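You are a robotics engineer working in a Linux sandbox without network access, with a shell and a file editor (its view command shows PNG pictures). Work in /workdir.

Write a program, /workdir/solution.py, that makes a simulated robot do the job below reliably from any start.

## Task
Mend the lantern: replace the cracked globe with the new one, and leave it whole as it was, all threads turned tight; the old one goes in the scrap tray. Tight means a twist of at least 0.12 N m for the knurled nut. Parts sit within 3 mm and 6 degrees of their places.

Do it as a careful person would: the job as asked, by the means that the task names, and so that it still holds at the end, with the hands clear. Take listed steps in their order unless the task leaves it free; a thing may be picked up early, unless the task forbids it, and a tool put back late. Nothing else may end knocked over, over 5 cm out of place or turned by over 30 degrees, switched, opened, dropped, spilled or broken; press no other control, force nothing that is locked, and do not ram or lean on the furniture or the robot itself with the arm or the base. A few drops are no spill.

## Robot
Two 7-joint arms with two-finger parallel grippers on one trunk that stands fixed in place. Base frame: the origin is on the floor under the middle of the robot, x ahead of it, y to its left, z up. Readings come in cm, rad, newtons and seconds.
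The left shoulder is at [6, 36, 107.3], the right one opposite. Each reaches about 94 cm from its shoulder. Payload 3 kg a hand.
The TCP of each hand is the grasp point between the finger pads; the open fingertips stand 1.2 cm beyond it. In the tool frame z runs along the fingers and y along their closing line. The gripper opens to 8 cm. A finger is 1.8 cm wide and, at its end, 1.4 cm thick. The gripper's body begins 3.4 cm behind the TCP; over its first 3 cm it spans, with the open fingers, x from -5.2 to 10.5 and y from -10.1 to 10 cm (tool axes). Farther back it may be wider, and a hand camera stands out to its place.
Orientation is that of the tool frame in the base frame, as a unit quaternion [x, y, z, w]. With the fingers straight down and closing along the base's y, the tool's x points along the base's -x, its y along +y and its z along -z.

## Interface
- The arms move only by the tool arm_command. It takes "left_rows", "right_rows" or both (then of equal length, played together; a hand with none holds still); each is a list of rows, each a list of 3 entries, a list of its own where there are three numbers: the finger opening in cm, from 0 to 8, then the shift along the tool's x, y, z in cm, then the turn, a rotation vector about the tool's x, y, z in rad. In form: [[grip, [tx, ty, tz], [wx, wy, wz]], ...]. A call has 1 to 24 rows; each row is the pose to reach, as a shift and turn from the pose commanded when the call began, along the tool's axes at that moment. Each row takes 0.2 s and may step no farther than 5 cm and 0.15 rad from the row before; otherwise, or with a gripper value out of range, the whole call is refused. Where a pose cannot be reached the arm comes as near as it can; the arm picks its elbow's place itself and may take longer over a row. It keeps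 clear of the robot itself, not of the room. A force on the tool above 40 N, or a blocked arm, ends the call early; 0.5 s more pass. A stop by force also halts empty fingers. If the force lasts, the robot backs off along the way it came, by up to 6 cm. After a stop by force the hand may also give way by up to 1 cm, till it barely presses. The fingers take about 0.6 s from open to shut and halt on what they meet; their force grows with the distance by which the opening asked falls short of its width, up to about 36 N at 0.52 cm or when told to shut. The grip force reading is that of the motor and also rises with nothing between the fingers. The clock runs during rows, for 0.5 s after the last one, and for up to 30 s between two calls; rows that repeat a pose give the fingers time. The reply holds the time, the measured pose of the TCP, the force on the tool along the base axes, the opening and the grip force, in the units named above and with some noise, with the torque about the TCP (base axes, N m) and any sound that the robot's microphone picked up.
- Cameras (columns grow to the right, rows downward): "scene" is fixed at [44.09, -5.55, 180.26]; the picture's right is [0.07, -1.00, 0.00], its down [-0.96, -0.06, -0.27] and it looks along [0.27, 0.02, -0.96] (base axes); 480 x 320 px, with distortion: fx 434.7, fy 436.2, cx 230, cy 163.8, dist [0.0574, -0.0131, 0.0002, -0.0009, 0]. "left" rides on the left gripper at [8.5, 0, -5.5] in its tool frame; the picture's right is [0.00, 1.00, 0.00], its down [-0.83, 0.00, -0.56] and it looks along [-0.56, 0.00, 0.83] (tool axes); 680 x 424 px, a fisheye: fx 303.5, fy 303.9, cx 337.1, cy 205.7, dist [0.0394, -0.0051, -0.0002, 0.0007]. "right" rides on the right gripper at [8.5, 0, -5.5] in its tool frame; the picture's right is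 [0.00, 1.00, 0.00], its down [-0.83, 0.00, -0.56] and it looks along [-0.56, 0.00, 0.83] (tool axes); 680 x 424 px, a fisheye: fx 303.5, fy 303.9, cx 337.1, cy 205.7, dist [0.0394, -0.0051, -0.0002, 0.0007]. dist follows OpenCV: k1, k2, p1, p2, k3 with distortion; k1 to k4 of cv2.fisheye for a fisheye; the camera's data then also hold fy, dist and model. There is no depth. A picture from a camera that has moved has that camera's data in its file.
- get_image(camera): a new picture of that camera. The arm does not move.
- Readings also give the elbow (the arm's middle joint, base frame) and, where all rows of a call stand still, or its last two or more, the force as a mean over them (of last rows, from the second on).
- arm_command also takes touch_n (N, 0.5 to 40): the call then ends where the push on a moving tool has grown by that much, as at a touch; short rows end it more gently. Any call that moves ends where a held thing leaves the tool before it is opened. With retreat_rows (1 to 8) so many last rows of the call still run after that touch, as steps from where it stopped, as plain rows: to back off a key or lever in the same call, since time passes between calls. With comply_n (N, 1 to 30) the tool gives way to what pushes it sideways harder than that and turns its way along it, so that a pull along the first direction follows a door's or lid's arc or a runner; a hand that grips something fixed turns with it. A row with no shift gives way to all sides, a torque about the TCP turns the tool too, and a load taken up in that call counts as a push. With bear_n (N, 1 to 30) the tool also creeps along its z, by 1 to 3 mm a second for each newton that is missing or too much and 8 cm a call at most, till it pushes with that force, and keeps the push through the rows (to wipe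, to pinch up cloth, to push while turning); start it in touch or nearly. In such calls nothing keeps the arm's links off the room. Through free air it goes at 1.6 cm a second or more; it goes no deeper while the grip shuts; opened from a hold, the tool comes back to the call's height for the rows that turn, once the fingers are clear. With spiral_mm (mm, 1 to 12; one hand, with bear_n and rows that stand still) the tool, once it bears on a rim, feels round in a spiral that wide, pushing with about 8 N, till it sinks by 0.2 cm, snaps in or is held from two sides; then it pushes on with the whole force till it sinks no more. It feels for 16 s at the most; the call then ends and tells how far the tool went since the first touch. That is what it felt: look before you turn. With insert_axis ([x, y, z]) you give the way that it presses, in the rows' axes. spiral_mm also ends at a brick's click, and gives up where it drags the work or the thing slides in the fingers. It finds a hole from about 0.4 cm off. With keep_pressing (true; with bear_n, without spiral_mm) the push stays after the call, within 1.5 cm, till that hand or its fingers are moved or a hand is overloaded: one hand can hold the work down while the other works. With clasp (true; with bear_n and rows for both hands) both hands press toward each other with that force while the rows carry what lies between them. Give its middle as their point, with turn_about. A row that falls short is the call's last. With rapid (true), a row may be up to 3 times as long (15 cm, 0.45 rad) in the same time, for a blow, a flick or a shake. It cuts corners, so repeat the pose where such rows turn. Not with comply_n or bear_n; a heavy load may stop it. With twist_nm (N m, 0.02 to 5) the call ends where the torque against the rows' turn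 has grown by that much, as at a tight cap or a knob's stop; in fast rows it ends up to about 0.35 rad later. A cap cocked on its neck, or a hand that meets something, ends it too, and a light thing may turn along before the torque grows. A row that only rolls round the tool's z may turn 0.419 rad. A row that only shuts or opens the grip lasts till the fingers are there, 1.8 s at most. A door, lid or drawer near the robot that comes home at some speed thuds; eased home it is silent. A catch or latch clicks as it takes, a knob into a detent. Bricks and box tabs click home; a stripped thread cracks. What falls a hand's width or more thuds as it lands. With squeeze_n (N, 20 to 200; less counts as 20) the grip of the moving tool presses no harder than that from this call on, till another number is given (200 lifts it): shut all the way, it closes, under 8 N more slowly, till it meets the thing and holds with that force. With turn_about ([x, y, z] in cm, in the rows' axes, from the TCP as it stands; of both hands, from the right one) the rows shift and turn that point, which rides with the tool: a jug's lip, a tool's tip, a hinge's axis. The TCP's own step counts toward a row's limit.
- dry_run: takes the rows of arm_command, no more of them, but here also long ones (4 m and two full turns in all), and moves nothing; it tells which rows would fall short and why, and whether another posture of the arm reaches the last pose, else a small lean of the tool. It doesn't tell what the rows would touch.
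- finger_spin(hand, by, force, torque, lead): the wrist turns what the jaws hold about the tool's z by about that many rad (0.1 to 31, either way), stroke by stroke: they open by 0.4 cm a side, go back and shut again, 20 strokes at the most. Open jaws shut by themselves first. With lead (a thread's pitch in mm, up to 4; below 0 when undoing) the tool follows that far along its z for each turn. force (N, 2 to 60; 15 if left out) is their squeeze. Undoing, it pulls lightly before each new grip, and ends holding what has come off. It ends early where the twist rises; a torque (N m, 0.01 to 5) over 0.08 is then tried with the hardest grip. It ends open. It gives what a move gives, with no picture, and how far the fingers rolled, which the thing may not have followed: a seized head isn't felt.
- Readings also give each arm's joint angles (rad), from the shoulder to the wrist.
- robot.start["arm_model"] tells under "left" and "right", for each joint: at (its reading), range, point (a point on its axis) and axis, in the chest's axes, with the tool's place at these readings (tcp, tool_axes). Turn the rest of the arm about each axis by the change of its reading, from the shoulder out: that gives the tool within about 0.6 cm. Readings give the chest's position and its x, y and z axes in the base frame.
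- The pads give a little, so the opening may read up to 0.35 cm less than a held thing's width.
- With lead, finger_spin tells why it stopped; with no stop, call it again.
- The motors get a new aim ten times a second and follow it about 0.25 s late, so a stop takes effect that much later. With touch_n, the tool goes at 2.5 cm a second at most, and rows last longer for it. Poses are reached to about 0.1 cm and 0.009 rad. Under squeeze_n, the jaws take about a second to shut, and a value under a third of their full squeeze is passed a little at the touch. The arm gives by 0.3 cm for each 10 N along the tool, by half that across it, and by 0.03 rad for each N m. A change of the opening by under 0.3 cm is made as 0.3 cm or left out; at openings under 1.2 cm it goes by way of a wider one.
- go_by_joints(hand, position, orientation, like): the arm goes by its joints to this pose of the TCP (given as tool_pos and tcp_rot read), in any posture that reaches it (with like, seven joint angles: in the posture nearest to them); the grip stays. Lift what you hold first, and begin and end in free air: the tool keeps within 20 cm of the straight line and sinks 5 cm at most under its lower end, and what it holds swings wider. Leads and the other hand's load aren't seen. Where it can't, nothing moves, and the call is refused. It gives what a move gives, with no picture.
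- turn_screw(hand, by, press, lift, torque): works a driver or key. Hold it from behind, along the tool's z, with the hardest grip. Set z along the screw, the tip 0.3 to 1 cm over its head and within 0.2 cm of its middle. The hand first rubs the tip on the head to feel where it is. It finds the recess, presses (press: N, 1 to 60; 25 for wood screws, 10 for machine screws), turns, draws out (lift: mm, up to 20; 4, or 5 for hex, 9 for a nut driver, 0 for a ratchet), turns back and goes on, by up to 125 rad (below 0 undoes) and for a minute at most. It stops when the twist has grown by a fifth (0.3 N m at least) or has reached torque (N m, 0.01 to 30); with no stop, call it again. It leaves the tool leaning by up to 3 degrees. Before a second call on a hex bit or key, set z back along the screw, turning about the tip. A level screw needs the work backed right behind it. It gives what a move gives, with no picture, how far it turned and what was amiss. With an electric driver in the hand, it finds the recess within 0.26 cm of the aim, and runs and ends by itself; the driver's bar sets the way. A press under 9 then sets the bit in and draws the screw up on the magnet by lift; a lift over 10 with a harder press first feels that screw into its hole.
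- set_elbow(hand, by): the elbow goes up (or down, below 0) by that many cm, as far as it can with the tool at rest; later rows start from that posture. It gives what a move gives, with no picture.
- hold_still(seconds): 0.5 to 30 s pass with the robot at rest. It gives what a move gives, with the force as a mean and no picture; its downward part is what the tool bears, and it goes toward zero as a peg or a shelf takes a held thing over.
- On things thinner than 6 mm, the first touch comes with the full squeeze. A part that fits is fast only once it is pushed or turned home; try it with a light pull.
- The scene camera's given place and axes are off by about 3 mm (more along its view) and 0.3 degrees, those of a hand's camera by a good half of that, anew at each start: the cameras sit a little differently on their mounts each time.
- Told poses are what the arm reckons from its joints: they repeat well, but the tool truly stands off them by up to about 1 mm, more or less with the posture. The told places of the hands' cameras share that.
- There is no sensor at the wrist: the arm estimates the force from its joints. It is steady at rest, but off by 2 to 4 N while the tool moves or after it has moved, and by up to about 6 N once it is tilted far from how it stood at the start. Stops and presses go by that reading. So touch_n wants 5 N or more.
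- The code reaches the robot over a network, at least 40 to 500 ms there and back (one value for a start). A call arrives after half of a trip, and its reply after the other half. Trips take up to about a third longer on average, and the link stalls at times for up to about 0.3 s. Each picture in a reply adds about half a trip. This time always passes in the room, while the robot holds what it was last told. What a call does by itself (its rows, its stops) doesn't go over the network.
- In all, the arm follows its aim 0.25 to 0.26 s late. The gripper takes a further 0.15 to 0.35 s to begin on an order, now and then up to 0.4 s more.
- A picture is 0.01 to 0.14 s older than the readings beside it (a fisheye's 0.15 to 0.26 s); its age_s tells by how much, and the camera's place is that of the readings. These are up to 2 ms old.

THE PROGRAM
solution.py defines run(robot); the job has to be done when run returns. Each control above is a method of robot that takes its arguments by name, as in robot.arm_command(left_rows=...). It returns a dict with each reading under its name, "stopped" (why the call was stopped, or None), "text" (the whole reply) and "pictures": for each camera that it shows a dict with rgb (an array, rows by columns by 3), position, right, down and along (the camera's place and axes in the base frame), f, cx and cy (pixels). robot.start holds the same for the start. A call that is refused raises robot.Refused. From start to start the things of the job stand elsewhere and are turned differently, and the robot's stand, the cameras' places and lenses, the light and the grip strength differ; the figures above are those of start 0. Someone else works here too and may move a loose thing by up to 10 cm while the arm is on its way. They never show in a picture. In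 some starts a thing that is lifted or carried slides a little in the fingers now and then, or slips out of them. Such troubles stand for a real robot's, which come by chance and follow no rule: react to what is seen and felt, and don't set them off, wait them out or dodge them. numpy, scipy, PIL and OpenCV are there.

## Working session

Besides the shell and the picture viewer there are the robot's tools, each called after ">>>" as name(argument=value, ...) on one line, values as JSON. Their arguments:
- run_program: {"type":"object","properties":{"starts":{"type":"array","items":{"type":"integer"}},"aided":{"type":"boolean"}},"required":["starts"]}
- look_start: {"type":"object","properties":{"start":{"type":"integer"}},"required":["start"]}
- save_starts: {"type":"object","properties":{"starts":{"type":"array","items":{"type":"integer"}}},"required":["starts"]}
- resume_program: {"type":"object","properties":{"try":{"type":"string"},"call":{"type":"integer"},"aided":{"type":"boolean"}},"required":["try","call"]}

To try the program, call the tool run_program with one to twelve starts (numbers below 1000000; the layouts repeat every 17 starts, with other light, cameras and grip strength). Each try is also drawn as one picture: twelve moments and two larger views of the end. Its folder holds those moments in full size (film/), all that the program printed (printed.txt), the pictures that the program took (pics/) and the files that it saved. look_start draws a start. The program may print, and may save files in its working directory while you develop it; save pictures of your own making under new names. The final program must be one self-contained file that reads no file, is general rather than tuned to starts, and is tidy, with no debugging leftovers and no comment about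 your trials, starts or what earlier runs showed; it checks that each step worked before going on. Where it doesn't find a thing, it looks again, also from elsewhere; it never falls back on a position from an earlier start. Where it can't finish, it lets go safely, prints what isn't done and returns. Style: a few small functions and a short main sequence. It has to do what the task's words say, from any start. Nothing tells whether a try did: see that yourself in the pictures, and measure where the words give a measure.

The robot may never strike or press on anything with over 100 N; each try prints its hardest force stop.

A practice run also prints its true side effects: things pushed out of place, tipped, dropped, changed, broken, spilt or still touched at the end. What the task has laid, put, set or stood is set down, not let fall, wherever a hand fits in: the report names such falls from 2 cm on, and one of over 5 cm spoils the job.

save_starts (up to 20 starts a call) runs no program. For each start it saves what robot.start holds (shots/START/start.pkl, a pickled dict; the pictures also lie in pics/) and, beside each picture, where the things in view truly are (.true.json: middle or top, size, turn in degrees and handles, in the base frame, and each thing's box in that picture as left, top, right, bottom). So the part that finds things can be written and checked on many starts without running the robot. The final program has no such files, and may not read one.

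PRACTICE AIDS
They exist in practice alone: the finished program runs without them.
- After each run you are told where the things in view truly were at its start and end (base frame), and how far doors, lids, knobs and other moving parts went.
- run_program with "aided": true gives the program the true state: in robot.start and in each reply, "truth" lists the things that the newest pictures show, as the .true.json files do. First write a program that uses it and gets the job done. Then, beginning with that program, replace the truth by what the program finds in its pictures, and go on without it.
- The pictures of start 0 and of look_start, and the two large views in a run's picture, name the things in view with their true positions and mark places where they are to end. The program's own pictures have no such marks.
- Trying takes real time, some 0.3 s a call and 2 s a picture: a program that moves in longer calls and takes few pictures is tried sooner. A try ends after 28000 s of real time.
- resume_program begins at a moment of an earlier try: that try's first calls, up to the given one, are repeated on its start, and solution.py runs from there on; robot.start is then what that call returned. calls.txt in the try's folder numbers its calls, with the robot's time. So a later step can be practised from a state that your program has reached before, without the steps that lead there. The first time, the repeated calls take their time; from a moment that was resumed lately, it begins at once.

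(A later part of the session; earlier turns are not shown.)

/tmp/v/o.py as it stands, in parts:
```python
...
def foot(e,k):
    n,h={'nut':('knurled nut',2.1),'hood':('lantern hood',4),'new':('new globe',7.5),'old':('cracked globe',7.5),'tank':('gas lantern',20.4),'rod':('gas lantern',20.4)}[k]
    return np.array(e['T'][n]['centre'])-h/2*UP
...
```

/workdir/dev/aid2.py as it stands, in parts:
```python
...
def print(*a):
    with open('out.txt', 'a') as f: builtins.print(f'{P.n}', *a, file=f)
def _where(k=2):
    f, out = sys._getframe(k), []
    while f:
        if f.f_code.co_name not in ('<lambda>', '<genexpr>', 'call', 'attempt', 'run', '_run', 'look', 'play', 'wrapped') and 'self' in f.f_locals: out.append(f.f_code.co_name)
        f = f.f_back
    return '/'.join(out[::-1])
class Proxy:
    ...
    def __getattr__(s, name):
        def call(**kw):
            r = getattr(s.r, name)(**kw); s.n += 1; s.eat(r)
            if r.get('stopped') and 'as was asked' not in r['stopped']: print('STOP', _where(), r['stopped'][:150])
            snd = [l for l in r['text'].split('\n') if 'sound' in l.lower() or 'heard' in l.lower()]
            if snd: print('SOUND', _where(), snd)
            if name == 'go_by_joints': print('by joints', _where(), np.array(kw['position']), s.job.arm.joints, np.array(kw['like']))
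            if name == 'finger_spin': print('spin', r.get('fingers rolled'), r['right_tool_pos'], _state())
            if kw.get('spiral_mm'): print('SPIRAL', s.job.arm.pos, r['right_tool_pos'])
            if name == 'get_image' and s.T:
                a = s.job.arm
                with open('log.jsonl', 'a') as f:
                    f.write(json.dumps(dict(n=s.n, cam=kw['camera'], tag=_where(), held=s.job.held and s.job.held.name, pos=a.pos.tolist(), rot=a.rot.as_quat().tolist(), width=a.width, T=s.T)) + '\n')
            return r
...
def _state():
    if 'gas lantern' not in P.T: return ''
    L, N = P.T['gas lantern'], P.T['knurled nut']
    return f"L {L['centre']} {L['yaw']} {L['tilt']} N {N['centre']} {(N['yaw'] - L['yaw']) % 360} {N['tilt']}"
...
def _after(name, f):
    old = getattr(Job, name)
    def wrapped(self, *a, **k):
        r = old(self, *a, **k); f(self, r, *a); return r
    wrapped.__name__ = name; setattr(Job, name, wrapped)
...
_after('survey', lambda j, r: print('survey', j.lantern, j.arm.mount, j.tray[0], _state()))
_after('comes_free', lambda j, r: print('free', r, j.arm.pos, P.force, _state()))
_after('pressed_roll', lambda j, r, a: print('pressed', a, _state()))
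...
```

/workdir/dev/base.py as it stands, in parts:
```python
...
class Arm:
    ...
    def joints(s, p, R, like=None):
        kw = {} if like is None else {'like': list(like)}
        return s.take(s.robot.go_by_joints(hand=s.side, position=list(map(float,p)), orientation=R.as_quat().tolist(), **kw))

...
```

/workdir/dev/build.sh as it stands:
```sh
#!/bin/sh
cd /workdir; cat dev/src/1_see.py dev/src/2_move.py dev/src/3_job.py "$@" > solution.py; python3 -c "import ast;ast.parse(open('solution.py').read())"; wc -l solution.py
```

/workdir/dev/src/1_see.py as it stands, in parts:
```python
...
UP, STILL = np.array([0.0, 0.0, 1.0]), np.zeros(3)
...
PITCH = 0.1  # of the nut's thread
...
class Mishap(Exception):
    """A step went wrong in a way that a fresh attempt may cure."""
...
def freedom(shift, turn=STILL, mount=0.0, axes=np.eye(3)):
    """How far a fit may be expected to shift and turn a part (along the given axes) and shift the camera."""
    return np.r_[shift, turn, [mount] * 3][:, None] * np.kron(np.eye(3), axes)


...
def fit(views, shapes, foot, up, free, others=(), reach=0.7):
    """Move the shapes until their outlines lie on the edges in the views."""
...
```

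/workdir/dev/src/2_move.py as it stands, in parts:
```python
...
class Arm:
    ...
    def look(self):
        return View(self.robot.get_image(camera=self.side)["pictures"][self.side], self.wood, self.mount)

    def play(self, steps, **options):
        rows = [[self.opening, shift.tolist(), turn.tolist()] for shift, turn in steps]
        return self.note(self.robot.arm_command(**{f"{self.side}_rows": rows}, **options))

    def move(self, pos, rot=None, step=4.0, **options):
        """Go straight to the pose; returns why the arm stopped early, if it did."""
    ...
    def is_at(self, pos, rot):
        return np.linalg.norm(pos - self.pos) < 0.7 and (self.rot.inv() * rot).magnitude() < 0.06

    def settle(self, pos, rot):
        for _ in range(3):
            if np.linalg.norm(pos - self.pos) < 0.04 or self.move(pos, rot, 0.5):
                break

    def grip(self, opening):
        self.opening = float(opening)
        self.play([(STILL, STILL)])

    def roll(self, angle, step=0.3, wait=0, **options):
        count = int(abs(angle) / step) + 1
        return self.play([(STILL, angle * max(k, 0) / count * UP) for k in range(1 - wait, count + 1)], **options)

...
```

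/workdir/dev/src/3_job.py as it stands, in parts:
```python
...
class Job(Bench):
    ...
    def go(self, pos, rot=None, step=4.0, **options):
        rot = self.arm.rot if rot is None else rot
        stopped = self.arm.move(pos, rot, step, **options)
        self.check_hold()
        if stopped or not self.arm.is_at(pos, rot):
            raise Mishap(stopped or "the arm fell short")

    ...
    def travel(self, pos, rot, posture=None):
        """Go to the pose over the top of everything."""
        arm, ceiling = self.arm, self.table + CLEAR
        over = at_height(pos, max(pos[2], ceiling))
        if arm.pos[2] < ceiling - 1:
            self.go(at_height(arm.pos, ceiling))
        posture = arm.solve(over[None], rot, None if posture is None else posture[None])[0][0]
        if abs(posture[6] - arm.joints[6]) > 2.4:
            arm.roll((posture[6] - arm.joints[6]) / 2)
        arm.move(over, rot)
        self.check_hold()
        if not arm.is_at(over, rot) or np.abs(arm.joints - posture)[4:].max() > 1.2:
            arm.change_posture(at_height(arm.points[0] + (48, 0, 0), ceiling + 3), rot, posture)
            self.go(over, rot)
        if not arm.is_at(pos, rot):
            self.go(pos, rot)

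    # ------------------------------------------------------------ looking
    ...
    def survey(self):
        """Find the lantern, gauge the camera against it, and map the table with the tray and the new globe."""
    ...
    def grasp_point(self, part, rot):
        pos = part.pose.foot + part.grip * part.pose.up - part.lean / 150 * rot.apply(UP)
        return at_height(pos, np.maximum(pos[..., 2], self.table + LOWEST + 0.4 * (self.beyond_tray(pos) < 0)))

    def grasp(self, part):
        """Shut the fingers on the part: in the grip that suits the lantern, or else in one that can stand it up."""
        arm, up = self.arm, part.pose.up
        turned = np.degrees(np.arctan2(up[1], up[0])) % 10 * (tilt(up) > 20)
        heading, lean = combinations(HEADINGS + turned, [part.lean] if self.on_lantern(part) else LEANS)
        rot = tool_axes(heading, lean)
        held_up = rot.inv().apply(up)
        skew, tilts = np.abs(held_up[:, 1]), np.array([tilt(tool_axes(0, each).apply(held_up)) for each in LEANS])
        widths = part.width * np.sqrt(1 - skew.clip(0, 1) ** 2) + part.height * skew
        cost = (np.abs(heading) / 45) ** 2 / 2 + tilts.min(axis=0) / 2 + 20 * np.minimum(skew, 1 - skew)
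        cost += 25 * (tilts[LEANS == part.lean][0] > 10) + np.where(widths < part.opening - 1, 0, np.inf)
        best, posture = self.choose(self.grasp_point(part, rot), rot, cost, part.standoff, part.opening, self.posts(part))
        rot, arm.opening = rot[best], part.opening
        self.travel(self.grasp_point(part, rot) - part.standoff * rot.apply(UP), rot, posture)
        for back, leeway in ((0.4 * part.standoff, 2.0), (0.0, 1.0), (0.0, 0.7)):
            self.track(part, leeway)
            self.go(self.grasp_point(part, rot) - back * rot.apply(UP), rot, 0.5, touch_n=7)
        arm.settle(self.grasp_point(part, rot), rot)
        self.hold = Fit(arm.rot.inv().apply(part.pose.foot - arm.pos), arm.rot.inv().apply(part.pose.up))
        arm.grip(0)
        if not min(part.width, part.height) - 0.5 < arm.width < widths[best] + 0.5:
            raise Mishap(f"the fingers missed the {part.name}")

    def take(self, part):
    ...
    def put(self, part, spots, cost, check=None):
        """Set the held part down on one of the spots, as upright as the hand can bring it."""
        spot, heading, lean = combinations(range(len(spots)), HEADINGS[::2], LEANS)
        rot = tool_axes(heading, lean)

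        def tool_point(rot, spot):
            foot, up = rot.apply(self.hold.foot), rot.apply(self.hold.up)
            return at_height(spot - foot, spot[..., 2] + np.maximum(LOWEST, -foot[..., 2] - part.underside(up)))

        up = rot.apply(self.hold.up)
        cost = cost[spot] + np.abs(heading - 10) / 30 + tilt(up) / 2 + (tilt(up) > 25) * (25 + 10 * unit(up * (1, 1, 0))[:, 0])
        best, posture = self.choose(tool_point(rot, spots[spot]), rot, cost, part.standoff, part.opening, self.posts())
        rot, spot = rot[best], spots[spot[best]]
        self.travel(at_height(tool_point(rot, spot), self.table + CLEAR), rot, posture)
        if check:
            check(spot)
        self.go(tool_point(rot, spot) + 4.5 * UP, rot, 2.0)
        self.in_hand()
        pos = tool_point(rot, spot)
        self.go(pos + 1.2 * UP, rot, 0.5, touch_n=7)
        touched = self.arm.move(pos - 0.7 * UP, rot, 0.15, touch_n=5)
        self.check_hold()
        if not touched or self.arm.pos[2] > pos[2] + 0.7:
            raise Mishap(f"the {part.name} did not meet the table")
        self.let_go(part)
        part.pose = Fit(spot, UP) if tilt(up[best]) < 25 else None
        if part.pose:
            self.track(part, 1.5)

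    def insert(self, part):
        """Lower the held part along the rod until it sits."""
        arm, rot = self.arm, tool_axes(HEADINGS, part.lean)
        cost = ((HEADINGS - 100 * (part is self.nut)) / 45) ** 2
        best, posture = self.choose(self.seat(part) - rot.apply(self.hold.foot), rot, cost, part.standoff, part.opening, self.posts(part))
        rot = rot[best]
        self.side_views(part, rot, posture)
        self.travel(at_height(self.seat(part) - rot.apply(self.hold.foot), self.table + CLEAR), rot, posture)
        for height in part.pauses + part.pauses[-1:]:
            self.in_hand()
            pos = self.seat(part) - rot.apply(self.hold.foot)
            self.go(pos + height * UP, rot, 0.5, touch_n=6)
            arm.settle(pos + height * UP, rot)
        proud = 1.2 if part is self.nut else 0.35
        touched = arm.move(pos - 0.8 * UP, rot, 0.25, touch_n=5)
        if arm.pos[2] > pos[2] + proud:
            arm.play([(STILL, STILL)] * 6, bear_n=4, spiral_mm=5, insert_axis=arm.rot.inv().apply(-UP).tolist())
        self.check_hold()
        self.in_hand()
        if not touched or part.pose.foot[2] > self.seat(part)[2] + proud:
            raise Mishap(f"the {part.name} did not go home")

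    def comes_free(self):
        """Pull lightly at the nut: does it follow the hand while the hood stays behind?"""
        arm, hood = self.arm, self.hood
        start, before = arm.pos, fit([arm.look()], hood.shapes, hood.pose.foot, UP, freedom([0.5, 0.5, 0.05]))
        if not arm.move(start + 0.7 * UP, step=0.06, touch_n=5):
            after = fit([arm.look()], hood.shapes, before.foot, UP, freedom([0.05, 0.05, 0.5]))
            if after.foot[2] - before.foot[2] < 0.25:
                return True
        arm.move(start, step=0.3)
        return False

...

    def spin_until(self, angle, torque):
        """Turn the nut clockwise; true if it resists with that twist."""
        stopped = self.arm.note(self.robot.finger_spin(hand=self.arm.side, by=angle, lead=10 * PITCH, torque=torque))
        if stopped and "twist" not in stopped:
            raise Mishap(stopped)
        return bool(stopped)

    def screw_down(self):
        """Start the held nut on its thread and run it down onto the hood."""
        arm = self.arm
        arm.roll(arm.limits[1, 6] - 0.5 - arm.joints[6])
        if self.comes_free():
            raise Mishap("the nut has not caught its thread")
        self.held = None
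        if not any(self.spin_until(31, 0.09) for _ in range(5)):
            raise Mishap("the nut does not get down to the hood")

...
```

>>> run_program(starts=[1], aided=true)

```text
start 1: the program ran to its end; ended at 179 s after 91 calls; force stops 12, the hardest at 61 N; side effects: gas lantern was pushed out of place; lantern nut is still touched; picture: runs/016_start1/film.png
truly, at the start (base frame, cm): new globe middle [74.3, 1.4, 77.7], turned -31.0 degrees; lantern hood middle [73.0, -14.0, 91.6], turned -90.0 degrees; knurled nut middle [73.0, -14.0, 94.7], turned -90.0 degrees; cracked globe middle [73.0, -14.0, 86.6], turned -90.0 degrees; scrap tray top [73.0, 22.0, 74.4], turned -90.0 degrees; gas lantern valve knob middle [68.4, -14.0, 81.2], turned to 0.0 degrees (shut 0.0, open 180.0); gas lantern middle [73.0, -14.0, 84.2], turned -90.0 degrees; scrap tray middle [73.0, 22.0, 75.7], turned -90.0 degrees
truly, at the end (base frame, cm): new globe middle [74.3, 1.4, 77.7], turned -31.0 degrees; lantern hood middle [54.5, -28.2, 105.3], turned 76.0 degrees; knurled nut middle [54.5, -28.2, 108.5], turned -85.0 degrees; cracked globe middle [54.4, -28.2, 100.4], turned 76.0 degrees; scrap tray top [73.0, 22.0, 74.4], turned -90.0 degrees; gas lantern valve knob middle [58.8, -29.4, 94.9], turned to 0.0 degrees (shut 0.0, open 180.0); gas lantern middle [54.4, -28.2, 97.9], turned 75.0 degrees
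truly, parts that move: gas lantern valve knob turns from 0 (shut) to 180 (open) degrees: 0 at the start, 0 to 0 on the way, 0 at the end
```

```bash
cd /workdir; cut -c1-170 runs/016_start1/out.txt | head -120
```

```text
15 survey [ 73.   -14.09  73.8 ] [-0.05  0.09  0.05] [73.  22.  73.8] L [73.0, -14.0, 84.2] -90.0 0 N [73.0, -14.0, 94.7] 0.0 0
19 lantern [ 72.94 -14.05  73.8 ] err [-0.06 -0.05]
19 guesses new globe 2 [([74.3, 1.5, 73.8], 0.47), ([72.9, -14.1, 82.4], 0.23)]
19 choose close_views [70.94  2.77 91.08] (-20, 15) [ 0.37  0.64  0.29  1.33 -0.44  1.08  1.13]
22 choose close_views [74.34  1.53 91.55] (110, 0) [ 0.37  0.93  0.29  0.78 -0.23  1.45 -1.35]
27 choose close_views [72.53  4.66 91.08] (-60, 15) [ 0.51  0.95  0.24  0.73 -0.46  1.51  1.74]
32 resting new globe [74.34  1.53 77.55] -> [74.36  1.33 77.69] tilt 0.0 sup 0.38 err [ 0.06 -0.07 -0.01] true tilt 0 [0. 0. 1.]
32 choose grasp [ 72.94 -14.05  95.05] (0, 0) [ 0.18  0.53  0.17  1.44 -0.09  1.18  0.37]
35 track nut [ 73.12 -14.09  94.44] tilt 0.0 sup 0.72 err [ 0.12 -0.09 -0.26] true tilt 0
37 track nut [ 73.08 -14.09  94.44] tilt 0.0 sup 0.90 err [ 0.08 -0.09 -0.26] true tilt 0
39 track nut [ 73.1  -14.09  94.46] tilt 0.0 sup 0.78 err [ 0.1  -0.09 -0.24] true tilt 0
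45 pressed -0.8 L [73.0, -14.0, 84.2] -90.0 0 N [73.0, -14.0, 94.7] 30.0 0
50 free True [ 73.03 -14.2   94.92] [-3.9, 1.4, 0.2] L [73.1, -14.1, 84.2] -89.0 1 N [73.2, -14.1, 94.8] 197.0 1
53 in_hand take nut [ 73.33 -14.15 102.39] tilt 2.0 sup 0.77 err [ 0.03 -0.05 -0.21] true tilt 0 [0.17 0.02 1.37]
53 choose put [ 73.17 -34.99  75.45] (10, 0) [ 0.01  0.41  0.01  1.61 -0.    1.12 -0.16]
56 STOP park/put/go/move stopped in row 7 (right hand): the force on the tool passed its limit at 45 N (the readings are from after the stop); the commanded pose is now t
56 park: stopped in row 7 (right hand): the force on the tool passed its limit at 45 N (the readings are from after the stop); the commanded pose is now the measured one
56 choose put [ 73.17 -34.99  75.45] (10, 0) [ 0.01  0.41  0.01  1.61 -0.    1.12 -0.16]
59 STOP park/put/go/move stopped in row 7 (right hand): the force on the tool passed its limit at 61 N (the readings are from after the stop); the commanded pose is now t
59 park: stopped in row 7 (right hand): the force on the tool passed its limit at 61 N (the readings are from after the stop); the commanded pose is now the measured one
59 choose put [ 73.17 -34.99  75.45] (10, 0) [ 0.01  0.41  0.01  1.61 -0.    1.12 -0.16]
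62 STOP park/put/go/move stopped in row 6 (right hand): the force on the tool passed its limit at 40 N (the readings are from after the stop); the commanded pose is now t
62 park: stopped in row 6 (right hand): the force on the tool passed its limit at 40 N (the readings are from after the stop); the commanded pose is now the measured one
62 choose put [ 73.17 -34.99  75.45] (10, 0) [ 0.01  0.41  0.01  1.61 -0.    1.12 -0.16]
65 STOP park/put/go/move stopped in row 7 (right hand): the force on the tool passed its limit at 45 N (the readings are from after the stop); the commanded pose is now t
65 park: stopped in row 7 (right hand): the force on the tool passed its limit at 45 N (the readings are from after the stop); the commanded pose is now the measured one
65 choose put [ 73.17 -34.99  75.45] (10, 0) [ 0.01  0.41  0.01  1.61 -0.    1.12 -0.16]
68 STOP park/put/go/move stopped in row 7 (right hand): the force on the tool passed its limit at 59 N (the readings are from after the stop); the commanded pose is now t
68 park: stopped in row 7 (right hand): the force on the tool passed its limit at 59 N (the readings are from after the stop); the commanded pose is now the measured one
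68 choose put [ 73.17 -34.99  75.45] (10, 0) [ 0.01  0.41  0.01  1.61 -0.    1.12 -0.16]
71 STOP park/put/go/move stopped in row 7 (right hand): the force on the tool passed its limit at 46 N (the readings are from after the stop); the commanded pose is now t
71 park: stopped in row 7 (right hand): the force on the tool passed its limit at 46 N (the readings are from after the stop); the commanded pose is now the measured one
71 choose put [ 73.17 -34.99  75.45] (10, 0) [ 0.01  0.41  0.01  1.61 -0.    1.12 -0.16]
74 STOP withdraw/park/put/go/move stopped in row 6 (right hand): the force on the tool passed its limit at 40 N (the readings are from after the stop); the commanded pose
74 park: stopped in row 6 (right hand): the force on the tool passed its limit at 40 N (the readings are from after the stop); the commanded pose is now the measured one
74 choose put [ 73.17 -34.99  75.45] (10, 0) [ 0.01  0.41  0.01  1.61 -0.    1.12 -0.16]
77 STOP withdraw/park/put/go/move stopped in row 6 (right hand): the force on the tool passed its limit at 40 N (the readings are from after the stop); the commanded pose
77 park: stopped in row 6 (right hand): the force on the tool passed its limit at 40 N (the readings are from after the stop); the commanded pose is now the measured one
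77 choose put [ 73.17 -34.99  75.45] (10, 0) [ 0.01  0.41  0.01  1.61 -0.    1.12 -0.16]
80 STOP withdraw/park/put/go/move stopped in row 7 (right hand): the force on the tool passed its limit at 45 N (the readings are from after the stop); the commanded pose
80 park: stopped in row 7 (right hand): the force on the tool passed its limit at 45 N (the readings are from after the stop); the commanded pose is now the measured one
80 choose put [ 73.17 -34.99  75.45] (10, 0) [ 0.01  0.41  0.01  1.61 -0.    1.12 -0.16]
83 STOP withdraw/park/put/go/move stopped in row 7 (right hand): the force on the tool passed its limit at 45 N (the readings are from after the stop); the commanded pose
83 park: stopped in row 7 (right hand): the force on the tool passed its limit at 45 N (the readings are from after the stop); the commanded pose is now the measured one
83 choose put [ 73.17 -34.99  75.45] (10, 0) [ 0.01  0.41  0.01  1.61 -0.    1.12 -0.16]
86 STOP withdraw/park/put/go/move stopped in row 6 (right hand): the force on the tool passed its limit at 40 N (the readings are from after the stop); the commanded pose
86 park: stopped in row 6 (right hand): the force on the tool passed its limit at 40 N (the readings are from after the stop); the commanded pose is now the measured one
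86 choose put [ 73.17 -34.99  75.45] (10, 0) [ 0.01  0.41  0.01  1.61 -0.    1.12 -0.16]
89 STOP withdraw/park/put/go/move stopped in row 7 (right hand): the force on the tool passed its limit at 51 N (the readings are from after the stop); the commanded pose
89 park: stopped in row 7 (right hand): the force on the tool passed its limit at 51 N (the readings are from after the stop); the commanded pose is now the measured one
91 Not done: take the nut off; take the hood off; put the cracked globe in the scrap tray; put the new globe in; put the hood back; screw the nut on; tighten the nut
91 END 179.2 cpu 21 {'new globe': ([74.3, 1.4, 77.7], -31.0, 0), 'lantern hood': ([54.4, -28.3, 105.4], 75.0, 3), 'knurled nut': ([54.5, -28.2, 108.5], -85.0, 3), 'cracke
```

```bash
cd /workdir; python3 - <<'E'
s=open('dev/src/3_job.py').read()
def rep(a,b):
    global s
    assert s.count(a)==1,(s.count(a),a); s=s.replace(a,b)
rep("if after.foot[2] - before.foot[2] < 0.25:","if (arm.pos - start)[2] - (after.foot - before.foot)[2] > 0.4:")
open('dev/src/3_job.py','w').write(s)
s=open('dev/aid2.py').read()
rep("            if name == 'go_by_joints'","            if VERBOSE and 'right_tool_pos' in r and any(v in _where() for v in VERBOSE): print('  ', _where().split('/', 1)[-1], r['right_tool_pos'], r['right_force'], r['right_torque'][2], r['right_width'], round(r['right_joint angles'][6], 2), bool(r['stopped']), _state())\n            if name == 'go_by_joints'")
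rep("NAMES = ","VERBOSE = ()\nNAMES = ")
open('dev/aid2.py','w').write(s)
E
cat > dev/x3.py <<'E'

VERBOSE = ('unscrew', 'grasp/grip', 'grasp/settle')
def _run(robot):
    job = Job(robot); job.survey(); job.take(job.nut)
E
dev/build.sh dev/aid2.py dev/x3.py
```

```text
959 solution.py
```

>>> run_program(starts=[1], aided=true)

```text
start 1: the program ran to its end; ended at 228 s after 118 calls; force stops 0; side effects: lantern nut is still touched; picture: runs/017_start1/film.png
truly, at the start (base frame, cm): new globe middle [74.3, 1.4, 77.7], turned -31.0 degrees; lantern hood middle [73.0, -14.0, 91.6], turned -90.0 degrees; knurled nut middle [73.0, -14.0, 94.7], turned -90.0 degrees; cracked globe middle [73.0, -14.0, 86.6], turned -90.0 degrees; scrap tray top [73.0, 22.0, 74.4], turned -90.0 degrees; gas lantern valve knob middle [68.4, -14.0, 81.2], turned to 0.0 degrees (shut 0.0, open 180.0); gas lantern middle [73.0, -14.0, 84.2], turned -90.0 degrees; scrap tray middle [73.0, 22.0, 75.7], turned -90.0 degrees
truly, at the end (base frame, cm): new globe middle [74.3, 1.4, 77.7], turned -31.0 degrees; lantern hood middle [73.1, -14.0, 91.6], turned -89.0 degrees; knurled nut middle [73.0, -14.1, 102.5], turned 44.0 degrees; cracked globe middle [73.1, -14.0, 86.6], turned -89.0 degrees; scrap tray top [73.0, 22.0, 74.4], turned -90.0 degrees; gas lantern valve knob middle [68.5, -14.1, 81.2], turned to 0.0 degrees (shut 0.0, open 180.0); gas lantern middle [73.1, -14.0, 84.2], turned -89.0 degrees; gas lantern leaflet middle [97.5, 5.8, 87.3], turned -110.0 degrees
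truly, parts that move: gas lantern valve knob turns from 0 (shut) to 180 (open) degrees: 0 at the start, 0 to 0 on the way, 0 at the end
```

```bash
cd /workdir; cut -c1-190 runs/017_start1/out.txt | sed 's/unscrew\///' | (head -40; echo ...; tail -12)
```

```text
15 survey [ 73.01 -14.08  73.8 ] [-0.06  0.09  0.05] [73.  22.  73.8] L [73.0, -14.0, 84.2] -90.0 0 N [73.0, -14.0, 94.7] 0.0 0
15 choose grasp [ 73.01 -14.08  95.05] (0, 0) [ 0.18  0.53  0.17  1.43 -0.09  1.18  0.37]
17 track nut [ 73.09 -14.06  94.44] tilt 0.0 sup 0.70 err [ 0.09 -0.06 -0.26] true tilt 0
19 track nut [ 73.09 -14.12  94.44] tilt 0.0 sup 0.90 err [ 0.09 -0.12 -0.26] true tilt 0
21 track nut [ 73.13 -14.07  94.47] tilt 0.0 sup 0.79 err [ 0.13 -0.07 -0.23] true tilt 0
23    grasp/settle/move [73.13, -14.0, 95.02] [1.1, 1.4, -0.4] -0.14 4.99 0.41 False L [73.0, -14.0, 84.2] -90.0 0 N [73.0, -14.0, 94.7] 0.0 0
24    grasp/settle/move [73.22, -14.14, 95.16] [1.5, 0.4, 0.7] -0.17 4.99 0.42 False L [73.0, -14.0, 84.2] -90.0 0 N [73.0, -14.0, 94.7] 0.0 0
25    grasp/settle/move [73.01, -14.11, 94.99] [1.0, 0.9, -1.4] -0.12 4.99 0.41 False L [73.0, -14.0, 84.2] -90.0 0 N [73.0, -14.0, 94.7] 0.0 0
26    grasp/grip [73.06, -14.06, 95.04] [0.9, 1.7, -0.9] -0.14 2.42 0.41 False L [73.0, -14.0, 84.2] -90.0 0 N [73.0, -14.0, 94.7] 0.0 0
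27    pressed_roll/roll [73.08, -13.96, 94.83] [-1.9, 2.1, 9.1] 0.02 2.38 -0.33 False L [73.0, -14.0, 84.2] -90.0 0 N [73.0, -14.0, 94.7] 30.0 0
27 pressed -0.8 L [73.0, -14.0, 84.2] -90.0 0 N [73.0, -14.0, 94.7] 30.0 0
28    move [73.08, -13.97, 94.83] [-0.7, 4.6, 7.0] 0.01 2.38 -0.33 False L [73.0, -14.0, 84.2] -90.0 0 N [73.0, -14.0, 94.7] 30.0 0
29    roll [72.92, -14.13, 94.87] [-5.2, 2.4, 10.0] -0.06 2.38 -3.02 False L [73.0, -14.0, 84.2] -90.0 0 N [73.0, -14.0, 94.8] 195.0 0
31    comes_free/move [72.95, -14.16, 94.88] [-2.1, 3.9, 0.5] -0.07 2.38 -3.02 False L [73.0, -14.0, 84.2] -90.0 0 N [73.0, -14.0, 94.8] 195.0 0
33    comes_free/move [72.96, -14.17, 94.9] [-2.3, 3.2, 0.5] -0.09 2.38 -3.02 False L [73.0, -14.0, 84.2] -90.0 0 N [73.1, -14.1, 94.8] 195.0 0
33 free False [ 72.96 -14.17  94.9 ] [-2.3, 3.2, 0.5] L [73.0, -14.0, 84.2] -90.0 0 N [73.1, -14.1, 94.8] 195.0 0
34    grip [72.97, -14.16, 95.05] [1.0, 2.6, -0.6] -0.08 3.78 -3.02 False L [73.0, -14.0, 84.2] -90.0 0 N [73.0, -14.0, 94.8] 195.0 0
35    roll [72.99, -14.16, 95.03] [0.6, 1.8, -1.2] -0.1 3.78 1.37 False L [73.0, -14.0, 84.2] -90.0 0 N [73.0, -14.0, 94.8] 195.0 0
36    settle/move [73.07, -14.08, 95.15] [0.4, 3.4, -0.6] -0.11 3.78 1.37 False L [73.0, -14.0, 84.2] -90.0 0 N [73.0, -14.0, 94.8] 195.0 0
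37    settle/move [73.07, -14.08, 95.0] [0.6, 2.9, -0.5] -0.08 3.78 1.37 False L [73.0, -14.0, 84.2] -90.0 0 N [73.0, -14.0, 94.8] 195.0 0
38    settle/move [73.08, -14.07, 95.12] [-0.1, 2.0, -0.5] -0.11 3.78 1.37 False L [73.0, -14.0, 84.2] -90.0 0 N [73.0, -14.0, 94.8] 195.0 0
39    grip [73.03, -14.09, 95.11] [-2.7, 1.1, 1.3] -0.08 2.4 1.38 False L [73.0, -14.0, 84.2] -90.0 0 N [73.0, -14.0, 94.8] 195.0 0
40    move [73.06, -14.07, 95.12] [-3.6, 0.3, 3.1] -0.09 2.4 1.38 False L [73.0, -14.0, 84.2] -90.0 0 N [73.0, -14.0, 94.8] 195.0 0
41    roll [73.06, -14.01, 95.21] [-2.9, -1.6, 2.6] -0.07 2.4 -2.9 False L [73.1, -14.0, 84.2] -89.0 0 N [73.1, -14.0, 94.8] 97.0 0
43    comes_free/move [73.03, -14.06, 95.19] [-2.5, -0.3, -0.2] -0.05 2.4 -2.9 True L [73.1, -14.0, 84.2] -89.0 0 N [73.1, -14.0, 94.8] 97.0 0
44    comes_free/move [73.08, -14.02, 95.2] [-2.6, -0.3, 0.1] -0.04 2.4 -2.9 False L [73.1, -14.0, 84.2] -89.0 0 N [73.1, -14.0, 94.8] 97.0 0
44 free False [ 73.08 -14.02  95.2 ] [-2.6, -0.3, 0.1] L [73.1, -14.0, 84.2] -89.0 0 N [73.1, -14.0, 94.8] 97.0 0
45    grip [73.11, -13.91, 95.28] [-0.1, 0.8, -1.6] -0.04 3.78 -2.9 False L [73.0, -14.0, 84.2] -89.0 0 N [73.0, -14.0, 94.8] 97.0 0
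46    roll [73.04, -13.97, 95.19] [0.0, -0.5, -0.6] -0.13 3.78 1.39 False L [73.0, -14.0, 84.2] -89.0 0 N [73.0, -14.0, 94.8] 97.0 0
47    settle/move [73.14, -14.11, 95.2] [-0.2, -1.1, 0.5] -0.14 3.78 1.38 False L [73.0, -14.0, 84.2] -89.0 0 N [73.0, -14.0, 94.8] 97.0 0
48    settle/move [73.04, -14.03, 95.12] [-0.3, -2.7, -0.9] -0.14 3.78 1.39 False L [73.0, -14.0, 84.2] -89.0 0 N [73.0, -14.0, 94.8] 97.0 0
49    settle/move [73.06, -14.04, 95.22] [0.0, -2.5, -2.1] -0.12 3.78 1.39 False L [73.0, -14.0, 84.2] -89.0 0 N [73.0, -14.0, 94.8] 97.0 0
50    grip [73.02, -14.06, 95.21] [-1.2, -2.5, -1.9] -0.12 2.42 1.39 False L [73.0, -14.0, 84.2] -89.0 0 N [73.0, -14.0, 94.8] 97.0 0
51    move [73.05, -14.04, 95.21] [-2.9, -3.8, -0.1] -0.12 2.42 1.39 False L [73.1, -14.0, 84.2] -89.0 0 N [73.1, -14.0, 94.8] 97.0 0
52    roll [73.14, -14.07, 95.29] [-2.2, 0.8, 3.0] -0.09 2.42 -2.89 False L [73.1, -14.1, 84.2] -89.0 0 N [73.1, -14.1, 94.9] 359.0 0
54    comes_free/move [73.14, -14.07, 95.29] [-1.3, 1.4, -1.1] -0.12 2.42 -2.9 True L [73.1, -14.1, 84.2] -89.0 0 N [73.1, -14.1, 94.9] 0.0 0
55    comes_free/move [73.13, -14.07, 95.29] [-0.6, 1.9, -1.1] -0.12 2.42 -2.9 False L [73.1, -14.1, 84.2] -89.0 0 N [73.1, -14.1, 94.9] 0.0 0
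55 free False [ 73.13 -14.07  95.29] [-0.6, 1.9, -1.1] L [73.1, -14.1, 84.2] -89.0 0 N [73.1, -14.1, 94.9] 0.0 0
56    grip [73.13, -14.07, 95.29] [-0.7, 1.9, -1.1] -0.11 3.81 -2.9 False L [73.1, -14.1, 84.2] -89.0 0 N [73.1, -14.1, 94.9] 0.0 0
57    roll [73.12, -14.0, 95.37] [-1.1, 1.7, -1.0] -0.02 3.81 1.38 False L [73.1, -14.1, 84.2] -89.0 0 N [73.1, -14.1, 94.9] 0.0 0
...
105    grip [73.11, -14.07, 95.66] [-1.6, -0.9, -1.8] -0.13 3.83 -2.9 False L [73.1, -14.0, 84.2] -89.0 0 N [73.1, -14.0, 95.3] 230.0 0
106    roll [73.09, -14.01, 95.63] [-0.1, 0.7, -1.4] -0.12 3.83 1.38 False L [73.1, -14.0, 84.2] -89.0 0 N [73.1, -14.0, 95.3] 230.0 0
107    settle/move [73.02, -14.1, 95.66] [0.3, 1.5, 0.1] -0.12 3.83 1.38 False L [73.1, -14.0, 84.2] -89.0 0 N [73.1, -14.0, 95.3] 230.0 0
108    settle/move [73.11, -14.01, 95.54] [-0.9, 1.9, 0.1] -0.11 3.83 1.38 False L [73.1, -14.0, 84.2] -89.0 0 N [73.1, -14.0, 95.3] 230.0 0
109    settle/move [73.02, -14.12, 95.57] [0.9, 1.4, -0.6] -0.06 3.83 1.38 False L [73.1, -14.0, 84.2] -89.0 0 N [73.1, -14.0, 95.3] 230.0 0
110    grip [73.07, -14.1, 95.57] [3.3, 1.5, -0.1] -0.08 2.42 1.38 False L [73.1, -14.0, 84.2] -89.0 0 N [73.1, -14.0, 95.3] 230.0 0
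111    move [73.06, -14.1, 95.57] [3.9, 0.3, 0.0] -0.06 2.42 1.38 False L [73.1, -14.0, 84.2] -89.0 0 N [73.1, -14.0, 95.3] 230.0 0
112    roll [73.04, -14.03, 95.64] [1.8, 0.4, 0.7] -0.2 2.42 -2.9 False L [73.1, -14.0, 84.2] -89.0 0 N [73.1, -14.0, 95.3] 133.0 0
114    comes_free/move [73.02, -14.03, 96.26] [3.1, 0.4, -2.3] -0.16 2.42 -2.9 False L [73.1, -14.0, 84.2] -89.0 0 N [73.0, -14.0, 95.9] 133.0 0
115 free True [ 73.02 -14.03  96.26] [3.1, 0.4, -2.3] L [73.1, -14.0, 84.2] -89.0 0 N [73.0, -14.0, 95.9] 133.0 0
118 in_hand take nut [ 72.98 -14.14 102.34] tilt 0.3 sup 0.88 err [-0.02 -0.04 -0.16] true tilt 0 [-0.04 -0.    1.51]
118 END 227.1 cpu 6 {'new globe': ([74.3, 1.4, 77.7], -31.0, 0), 'lantern hood': ([73.1, -14.0, 91.6], -89.0, 0), 'knurled nut': ([73.0, -14.1, 102.5], 44.0, 0), 'cracked glob': ([73.1, -14.
```

```bash
cd /workdir; python3 - <<'E'
def rep(a,b):
    global s
    assert s.count(a)==1,(s.count(a),a); s=s.replace(a,b)
s=open('dev/src/2_move.py').read()
rep('''    def settle(self, pos, rot):
        for _ in range(3):
            if np.linalg.norm(pos - self.pos) < 0.04 or self.move(pos, rot, 0.5):
                break
''','''    def advance(self, distance):
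        """Shift the aim along the tool, whatever the load on it."""
        self.play([(distance * share * UP, STILL) for share in (0.5, 1)])
''')
open('dev/src/2_move.py','w').write(s)
s=open('dev/src/3_job.py').read()
rep('''        arm.settle(self.grasp_point(part, rot), rot)
''','')
rep('''            arm.settle(pos + height * UP, rot)
''','')
rep('''        if not arm.is_at(pos, rot):
            self.go(pos, rot)
''','''        if not arm.is_at(pos, rot):
            self.go(pos, rot, touch_n=10)
''')
rep("self.go(tool_point(rot, spot) + 4.5 * UP, rot, 2.0)","self.go(tool_point(rot, spot) + 4.5 * UP, rot, touch_n=10)")
a=s.index("    def comes_free"); b=s.index("    def spin_until")
s=s[:a]+'''    def comes_free(self, turn):
        """Turn the nut under a slight push, then pull lightly: does it follow the hand while the hood stays behind?"""
        arm, hood = self.arm, self.hood
        arm.advance(0.1)
        if arm.roll(turn) or arm.width < self.nut.width - 0.5:
            raise Mishap("the nut does not turn freely")
        start, before = arm.pos, fit([arm.look()], hood.shapes, hood.pose.foot, UP, freedom([0.5, 0.5, 0.05]))
        arm.advance(-0.55)
        after = fit([arm.look()], hood.shapes, before.foot, UP, freedom([0.2, 0.2, 0.5]))
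        if (arm.pos - start)[2] - (after.foot - before.foot)[2] > 0.2:
            return True
        arm.advance(0.45)
        return False

    def pressed_roll(self, angle):
        """Turn the nut while pressing on it, so that the lantern does not turn along."""
        self.arm.roll(angle, 0.065, wait=6, bear_n=10)
        self.arm.advance(-0.25)

    def unscrew(self):
        """Undo the nut stroke by stroke, and end up holding it."""
        arm, pos, (low, high) = self.arm, self.arm.pos, self.arm.limits[:, 6]
        self.pressed_roll(-0.8)
        for _ in range(14):
            stroke = arm.joints[6] - low - 0.3
            if self.comes_free(-stroke):
                return
            pos = pos + PITCH * stroke / (2 * np.pi) * UP
            arm.grip(self.nut.width + 1.4)
            arm.roll(high - arm.joints[6])
            arm.move(pos)
            arm.grip(0)
        raise Mishap("the nut does not come off")

'''+s[b:]
rep('''        arm = self.arm
        arm.roll(arm.limits[1, 6] - 0.5 - arm.joints[6])
        if self.comes_free():
''','''        if self.comes_free(self.arm.limits[1, 6] - 0.3 - self.arm.joints[6]):
''')
open('dev/src/3_job.py','w').write(s)
s=open('dev/aid2.py').read()
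rep("_after('comes_free', lambda j, r: print('free', r, j.arm.pos, P.force, _state()))","_after('comes_free', lambda j, r, t: print('free', r, round(t, 2), 'rel %.2f' % ((FITS[-1][1] - FITS[-2][1])[2] - (FITS[-1][0].foot - FITS[-2][0].foot)[2]), FITS[-1][1] - FITS[-2][1], _state()))\nFITS = []; _fit = fit\ndef fit(*a, **k):\n    r = _fit(*a, **k); FITS.append((r, P.job.arm.pos)); return r")
open('dev/aid2.py','w').write(s)
E
dev/build.sh dev/aid2.py
```

```text
954 solution.py
```

>>> run_program(starts=[1], aided=true)

```text
start 1: the program ran to its end; ended at 820 s after 318 calls; force stops 0; side effects: none; picture: runs/018_start1/film.png
truly, at the start (base frame, cm): new globe middle [74.3, 1.4, 77.7], turned -31.0 degrees; lantern hood middle [73.0, -14.0, 91.6], turned -90.0 degrees; knurled nut middle [73.0, -14.0, 94.7], turned -90.0 degrees; cracked globe middle [73.0, -14.0, 86.6], turned -90.0 degrees; scrap tray top [73.0, 22.0, 74.4], turned -90.0 degrees; gas lantern valve knob middle [68.4, -14.0, 81.2], turned to 0.0 degrees (shut 0.0, open 180.0); gas lantern middle [73.0, -14.0, 84.2], turned -90.0 degrees; scrap tray middle [73.0, 22.0, 75.7], turned -90.0 degrees
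truly, at the end (base frame, cm): new globe middle [73.2, -14.2, 86.6], turned -33.0 degrees; lantern hood middle [73.2, -14.1, 91.6], turned 147.0 degrees; knurled nut middle [73.3, -14.1, 94.7], turned -131.0 degrees; cracked globe middle [73.1, 22.2, 78.1], turned -61.0 degrees; scrap tray top [73.0, 22.0, 74.4], turned -90.0 degrees; gas lantern valve knob middle [68.7, -14.2, 81.2], turned to 0.0 degrees (shut 0.0, open 180.0); gas lantern middle [73.3, -14.1, 84.2], turned -89.0 degrees
truly, parts that move: gas lantern valve knob turns from 0 (shut) to 180 (open) degrees: 0 at the start, 0 to 0 on the way, 0 at the end
```

```bash
cd /workdir; cut -c1-150 runs/018_start1/out.txt | grep -v "track" | head -100
```

```text
15 survey [ 73.01 -14.09  73.78] [-0.06  0.08  0.07] [73.   22.   73.78] L [73.0, -14.0, 84.2] -90.0 0 N [73.0, -14.0, 94.7] 0.0 0
19 lantern [ 72.94 -14.05  73.78] err [-0.06 -0.05]
19 guesses new globe 2 [([74.4, 1.5, 73.8], 0.44), ([72.9, -14.0, 82.5], 0.26)]
19 choose close_views [70.95  2.76 91.06] (-20, 15) [ 0.37  0.64  0.29  1.33 -0.44  1.08  1.13]
22 choose close_views [74.36  1.52 91.53] (110, 0) [ 0.37  0.93  0.29  0.78 -0.23  1.45 -1.35]
27 choose close_views [72.55  4.66 91.06] (-60, 15) [ 0.51  0.96  0.24  0.73 -0.46  1.51  1.74]
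32 resting new globe [74.36  1.52 77.53] -> [74.38  1.33 77.66] tilt 0.0 sup 0.39 err [ 0.08 -0.07 -0.04] true tilt 0 [0. 0. 1.]
32 choose grasp [ 72.94 -14.05  95.03] (0, 0) [ 0.18  0.53  0.17  1.44 -0.09  1.18  0.37]
43 pressed -0.8 L [73.0, -14.0, 84.2] -90.0 0 N [73.0, -14.0, 94.7] 30.0 0
49 free False -3.07 rel -0.09 [-0.01 -0.03  0.  ] L [73.1, -14.0, 84.2] -90.0 0 N [73.2, -14.0, 94.8] 206.0 0
59 free False -5.07 rel -0.11 [0.04 0.01 0.01] L [73.2, -14.0, 84.2] -89.0 1 N [73.2, -14.0, 94.9] 136.0 0
69 free False -5.1 rel -0.08 [ 0.   -0.02  0.  ] L [73.2, -14.0, 84.2] -89.0 0 N [73.2, -14.0, 95.0] 68.0 0
79 free False -5.09 rel -0.03 [ 0.   -0.01  0.  ] L [73.1, -14.1, 84.2] -89.0 0 N [73.1, -14.1, 95.0] 0.0 0
89 free False -5.09 rel -0.05 [0. 0. 0.] L [73.2, -14.0, 84.2] -89.0 0 N [73.2, -14.0, 95.1] 291.0 0
99 free False -5.1 rel -0.05 [0. 0. 0.] L [73.2, -14.0, 84.2] -89.0 0 N [73.2, -14.0, 95.2] 224.0 0
109 free False -5.09 rel -0.04 [0. 0. 0.] L [73.2, -14.0, 84.2] -89.0 0 N [73.2, -14.0, 95.2] 156.0 0
118 free True -5.1 rel 0.33 [-0.11  0.08  0.35] L [73.2, -14.1, 84.2] -89.0 0 N [73.1, -14.0, 95.6] 88.0 0
121 in_hand take nut [ 73.04 -14.09 102.24] tilt 0.5 sup 0.90 err [-0.06 -0.09 -0.16] true tilt 0 [-0.22  0.02  1.64]
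121 choose put [ 72.79 -35.06  75.43] (10, 0) [ 0.01  0.4   0.01  1.63 -0.    1.11 -0.16]
125 in_hand put nut [ 73.02 -34.96  79.37] tilt 1.4 sup 0.77 err [ 0.02 -0.06 -0.23] true tilt 0 [-0.22 -0.04  1.6 ]
129 let_go [265] nut
130 choose grasp [ 72.94 -14.05  93.08] (0, 0) [ 0.18  0.53  0.17  1.44 -0.09  1.18  0.37]
143 in_hand take hood [ 73.2  -14.12 100.99] tilt 0.2 sup 0.69 err [ 0.   -0.02 -0.11] true tilt 0 [-0.01  0.02  3.74]
143 choose put [ 69.99 -50.03  77.39] (10, 0) [-0.09  0.36 -0.14  1.69  0.06  1.09 -0.43]
146 in_hand put hood [ 70.04 -50.04  80.09] tilt 0.3 sup 0.72 err [-0.06 -0.04 -0.21] true tilt 0 [-0.01 -0.02  3.81]
150 let_go [309] hood
151 choose grasp [ 72.74 -13.98  89.19] (-20, 45) [ 1.08  0.44 -0.81  1.95 -0.65  0.34  1.33]
164 in_hand take cracked globe [ 72.96 -14.1  100.11] tilt 0.8 sup 0.66 err [-0.04 -0.1  -0.09] true tilt 0 [ 4.19 -0.06  4.88]
164 choose put [72.51 21.97 80.63] (10, 45) [ 0.77  0.93 -0.03  1.   -0.67  0.64  1.02]
168 in_hand put cracked globe [72.9  22.07 82.44] tilt 0.9 sup 0.67 err [-0.1  -0.13 -0.06] true tilt 0 [ 4.19 -0.1   4.94]
172 let_go [358] cracked globe
174 choose grasp [74.18  1.4  80.42] (-20, 45) [ 0.97  0.63 -0.5   1.54 -0.6   0.64  1.39]
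187 in_hand take new globe [ 74.36   1.37 100.03] tilt 0.3 sup 0.62 err [-0.04 -0.13 -0.07] true tilt 0 [4.49 0.02 4.64]
187 choose insert [ 72.83 -14.04  89.14] (-20, 45) [ 1.08  0.44 -0.81  1.95 -0.65  0.34  1.33]
191 in_hand side_views new globe [ 67.24 -21.62 100.02] tilt 1.4 sup 0.68 err [-0.06 -0.02 -0.08] true tilt 0 [4.62 0.06 4.6 ]
191 lantern [ 73.19 -14.1   73.78] err [-0.01  0.  ]
193 in_hand insert new globe [ 73.17 -14.26 100.09] tilt 1.3 sup 0.67 err [-0.13 -0.06 -0.11] true tilt 0 [ 4.64 -0.09  4.59]
195 in_hand insert new globe [ 73.27 -14.21  98.88] tilt 1.8 sup 0.68 err [-0.13 -0.11 -0.12] true tilt 0 [ 4.61 -0.11  4.55]
197 in_hand insert new globe [ 73.37 -14.14  93.01] tilt 2.0 sup 0.57 err [-0.03 -0.14 -0.09] true tilt 0 [ 4.61 -0.04  4.57]
199 in_hand insert new globe [ 73.27 -14.02  88.4 ] tilt 1.5 sup 0.61 err [-0.13 -0.02 -0.1 ] true tilt 0 [4.64 0.03 4.61]
202 STOP install/insert stopped in row 6 (right hand): it sank and bears again, or is held from two sides; the commanded pose is now the measured one
202 SPIRAL [ 73.24 -14.06  89.93] [73.1, -14.07, 89.29]
203 in_hand insert new globe [ 73.36 -14.19  86.69] tilt 1.1 sup 0.62 err [ 0.06 -0.09  0.09] true tilt 0 [4.33 0.04 4.66]
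205 let_go [419] new globe
210 lantern [ 73.18 -14.11  73.78] err [-0.02 -0.01]
210 sits new globe True [ 0.12 -0.04  0.27] [ 73.3  -14.15  86.7 ] tilt 0.1 sup 0.40 err [-0.   -0.05  0.1 ] true tilt 0
210 choose grasp [ 70.02 -49.97  77.48] (0, 0) [-0.09  0.36 -0.14  1.69  0.06  1.09 -0.25]
222 in_hand take hood [ 70.08 -49.93 101.14] tilt 0.2 sup 0.73 err [-0.02 -0.13 -0.16] true tilt 0 [ 0.06 -0.06  3.64]
222 choose insert [ 73.24 -14.05  93.02] (0, 0) [ 0.18  0.54  0.17  1.42 -0.1   1.19  0.37]
226 in_hand side_views hood [ 73.12 -23.06 100.98] tilt 1.3 sup 0.61 err [-0.08 -0.06 -0.12] true tilt 1 [ 0.08 -0.07  3.68]
226 lantern [ 73.13 -14.11  73.78] err [-0.07 -0.01]
228 in_hand insert hood [ 73.27 -14.09 101.12] tilt 0.8 sup 0.69 err [-0.03 -0.09 -0.18] true tilt 0 [0.06 0.03 3.64]
230 in_hand insert hood [ 73.09 -14.08  97.25] tilt 0.6 sup 0.64 err [-0.11 -0.08 -0.15] true tilt 0 [ 0.1  -0.    3.61]
234 in_hand insert hood [ 73.21 -14.11  91.45] tilt 0.2 sup 0.58 err [-0.09 -0.11 -0.15] true tilt 0 [ 0.06 -0.03  3.65]
236 let_go [480] hood
241 lantern [ 73.15 -14.11  73.77] err [-0.05 -0.01]
241 sits hood True [-0.02 -0.02  0.02] [ 73.14 -14.13  91.39] tilt 0.3 sup 0.86 err [ 0.04 -0.03 -0.21] true tilt 0
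241 choose grasp [ 72.92 -35.04  75.44] (0, 0) [ 0.01  0.41  0.01  1.62 -0.    1.11  0.02]
244 install: the nut is not where it was
246 let_go [503] nut
251 lantern [ 73.11 -14.09  73.77] err [-0.09  0.01]
251 guesses nut 2 [([78.8, -33.3, 73.8], 0.96), ([78.8, -33.3, 73.8], 0.96), ([78.8, -33.3, 73.8], 0.96), ([78.8, -33.3, 73.8], 0.96)]
251 choose close_views [ 76.18 -33.34  84.5 ] (0, 15) [ 0.03  0.38  0.01  1.74 -0.02  0.76  0.05]
254 choose close_views [ 79.22 -35.89  84.5 ] (100, 15) [-0.14  0.69  0.12  1.18  0.18  1.34 -1.84]
258 choose close_views [ 78.77 -33.34  84.84] (-90, 0) [ 0.02  0.62  0.02  1.29 -0.01  1.24  1.61]
263 resting nut [ 78.77 -33.34  74.84] -> [ 78.71 -33.35  74.85] tilt 0.0 sup 0.81 err [ 0.01 -0.05 -0.15] true tilt 0 [0. 0. 1.]
263 choose grasp [ 78.71 -33.35  75.45] (0, 0) [ 0.02  0.62  0.02  1.29 -0.01  1.23  0.04]
276 in_hand take nut [ 78.71 -33.48 102.01] tilt 1.5 sup 0.76 err [ 0.01 -0.08 -0.19] true tilt 0 [-0.08 -0.03  1.79]
276 choose insert [ 73.05 -14.15  95.16] (70, 0) [ 0.18  0.53  0.17  1.43 -0.09  1.18 -0.86]
280 in_hand side_views nut [ 81.65 -17.15 102.1 ] tilt 2.3 sup 0.77 err [ 0.05 -0.05 -0.2 ] true tilt 1 [-0.11 -0.1   1.77]
280 lantern [ 73.2  -14.17  73.77] err [-0.   -0.07]
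282 in_hand insert nut [ 73.09 -14.28 102.05] tilt 3.6 sup 0.78 err [-0.01 -0.08 -0.15] true tilt 0 [-0.09 -0.02  1.77]
284 in_hand insert nut [ 73.27 -14.21  97.47] tilt 4.5 sup 0.81 err [-0.03 -0.11 -0.23] true tilt 0 [-0.07 -0.02  1.78]
286 in_hand insert nut [ 73.17 -14.19  95.95] tilt 5.0 sup 0.78 err [-0.03  0.01 -0.25] true tilt 0 [-0.13 -0.05  1.79]
289 in_hand insert nut [ 73.19 -14.1   95.06] tilt 5.8 sup 0.82 err [-0.01 -0.   -0.24] true tilt 0 [-0.2 -0.   1.8]
295 free False 2.45 rel -0.03 [-0.01 -0.13  0.05] L [73.2, -14.2, 84.2] -88.0 0 N [73.2, -14.2, 95.3] 178.0 0
296 spin 15.882 [73.24, -14.19, 95.51] L [73.2, -14.1, 84.2] -88.0 0 N [73.2, -14.1, 95.0] 350.0 0
297 spin 15.882 [73.22, -14.23, 95.28] L [73.2, -14.1, 84.2] -88.0 0 N [73.2, -14.1, 94.8] 162.0 0
298 STOP install/screw_down/spin_until the twist at the wrist rose to the torque asked for
298 spin 3.229 [73.2, -14.19, 95.16] L [73.2, -14.1, 84.2] -88.0 0 N [73.2, -14.1, 94.7] 332.0 0
300 let_go [775] nut
304 lantern [ 73.15 -14.24  73.77] err [-0.05 -0.14]
304 sits nut True [-0.02  0.02  0.2 ] [ 73.13 -14.21  94.62] tilt 0.2 sup 0.74 err [-0.07 -0.11 -0.08] true tilt 0
304 choose grasp [ 73.13 -14.21  95.22] (0, 0) [ 0.18  0.54  0.17  1.43 -0.09  1.19  0.36]
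314 pressed 1.1 L [73.2, -14.1, 84.2] -89.0 0 N [73.2, -14.1, 94.7] 319.0 0
315 STOP tighten/spin_until the twist at the wrist rose to the torque asked for
315 spin 0.017 [73.29, -14.21, 94.83] L [73.3, -14.1, 84.2] -89.0 0 N [73.3, -14.1, 94.7] 318.0 0
317 let_go [817] nut
318 The lantern is mended.
318 END 819.8 cpu 18 {'new globe': ([73.2, -14.2, 86.6], -33.0, 0), 'lantern hood': ([73.2, -14.1, 91.6], 147.0, 0), 'knurled nut': ([73.3, -14.1, 94.
```

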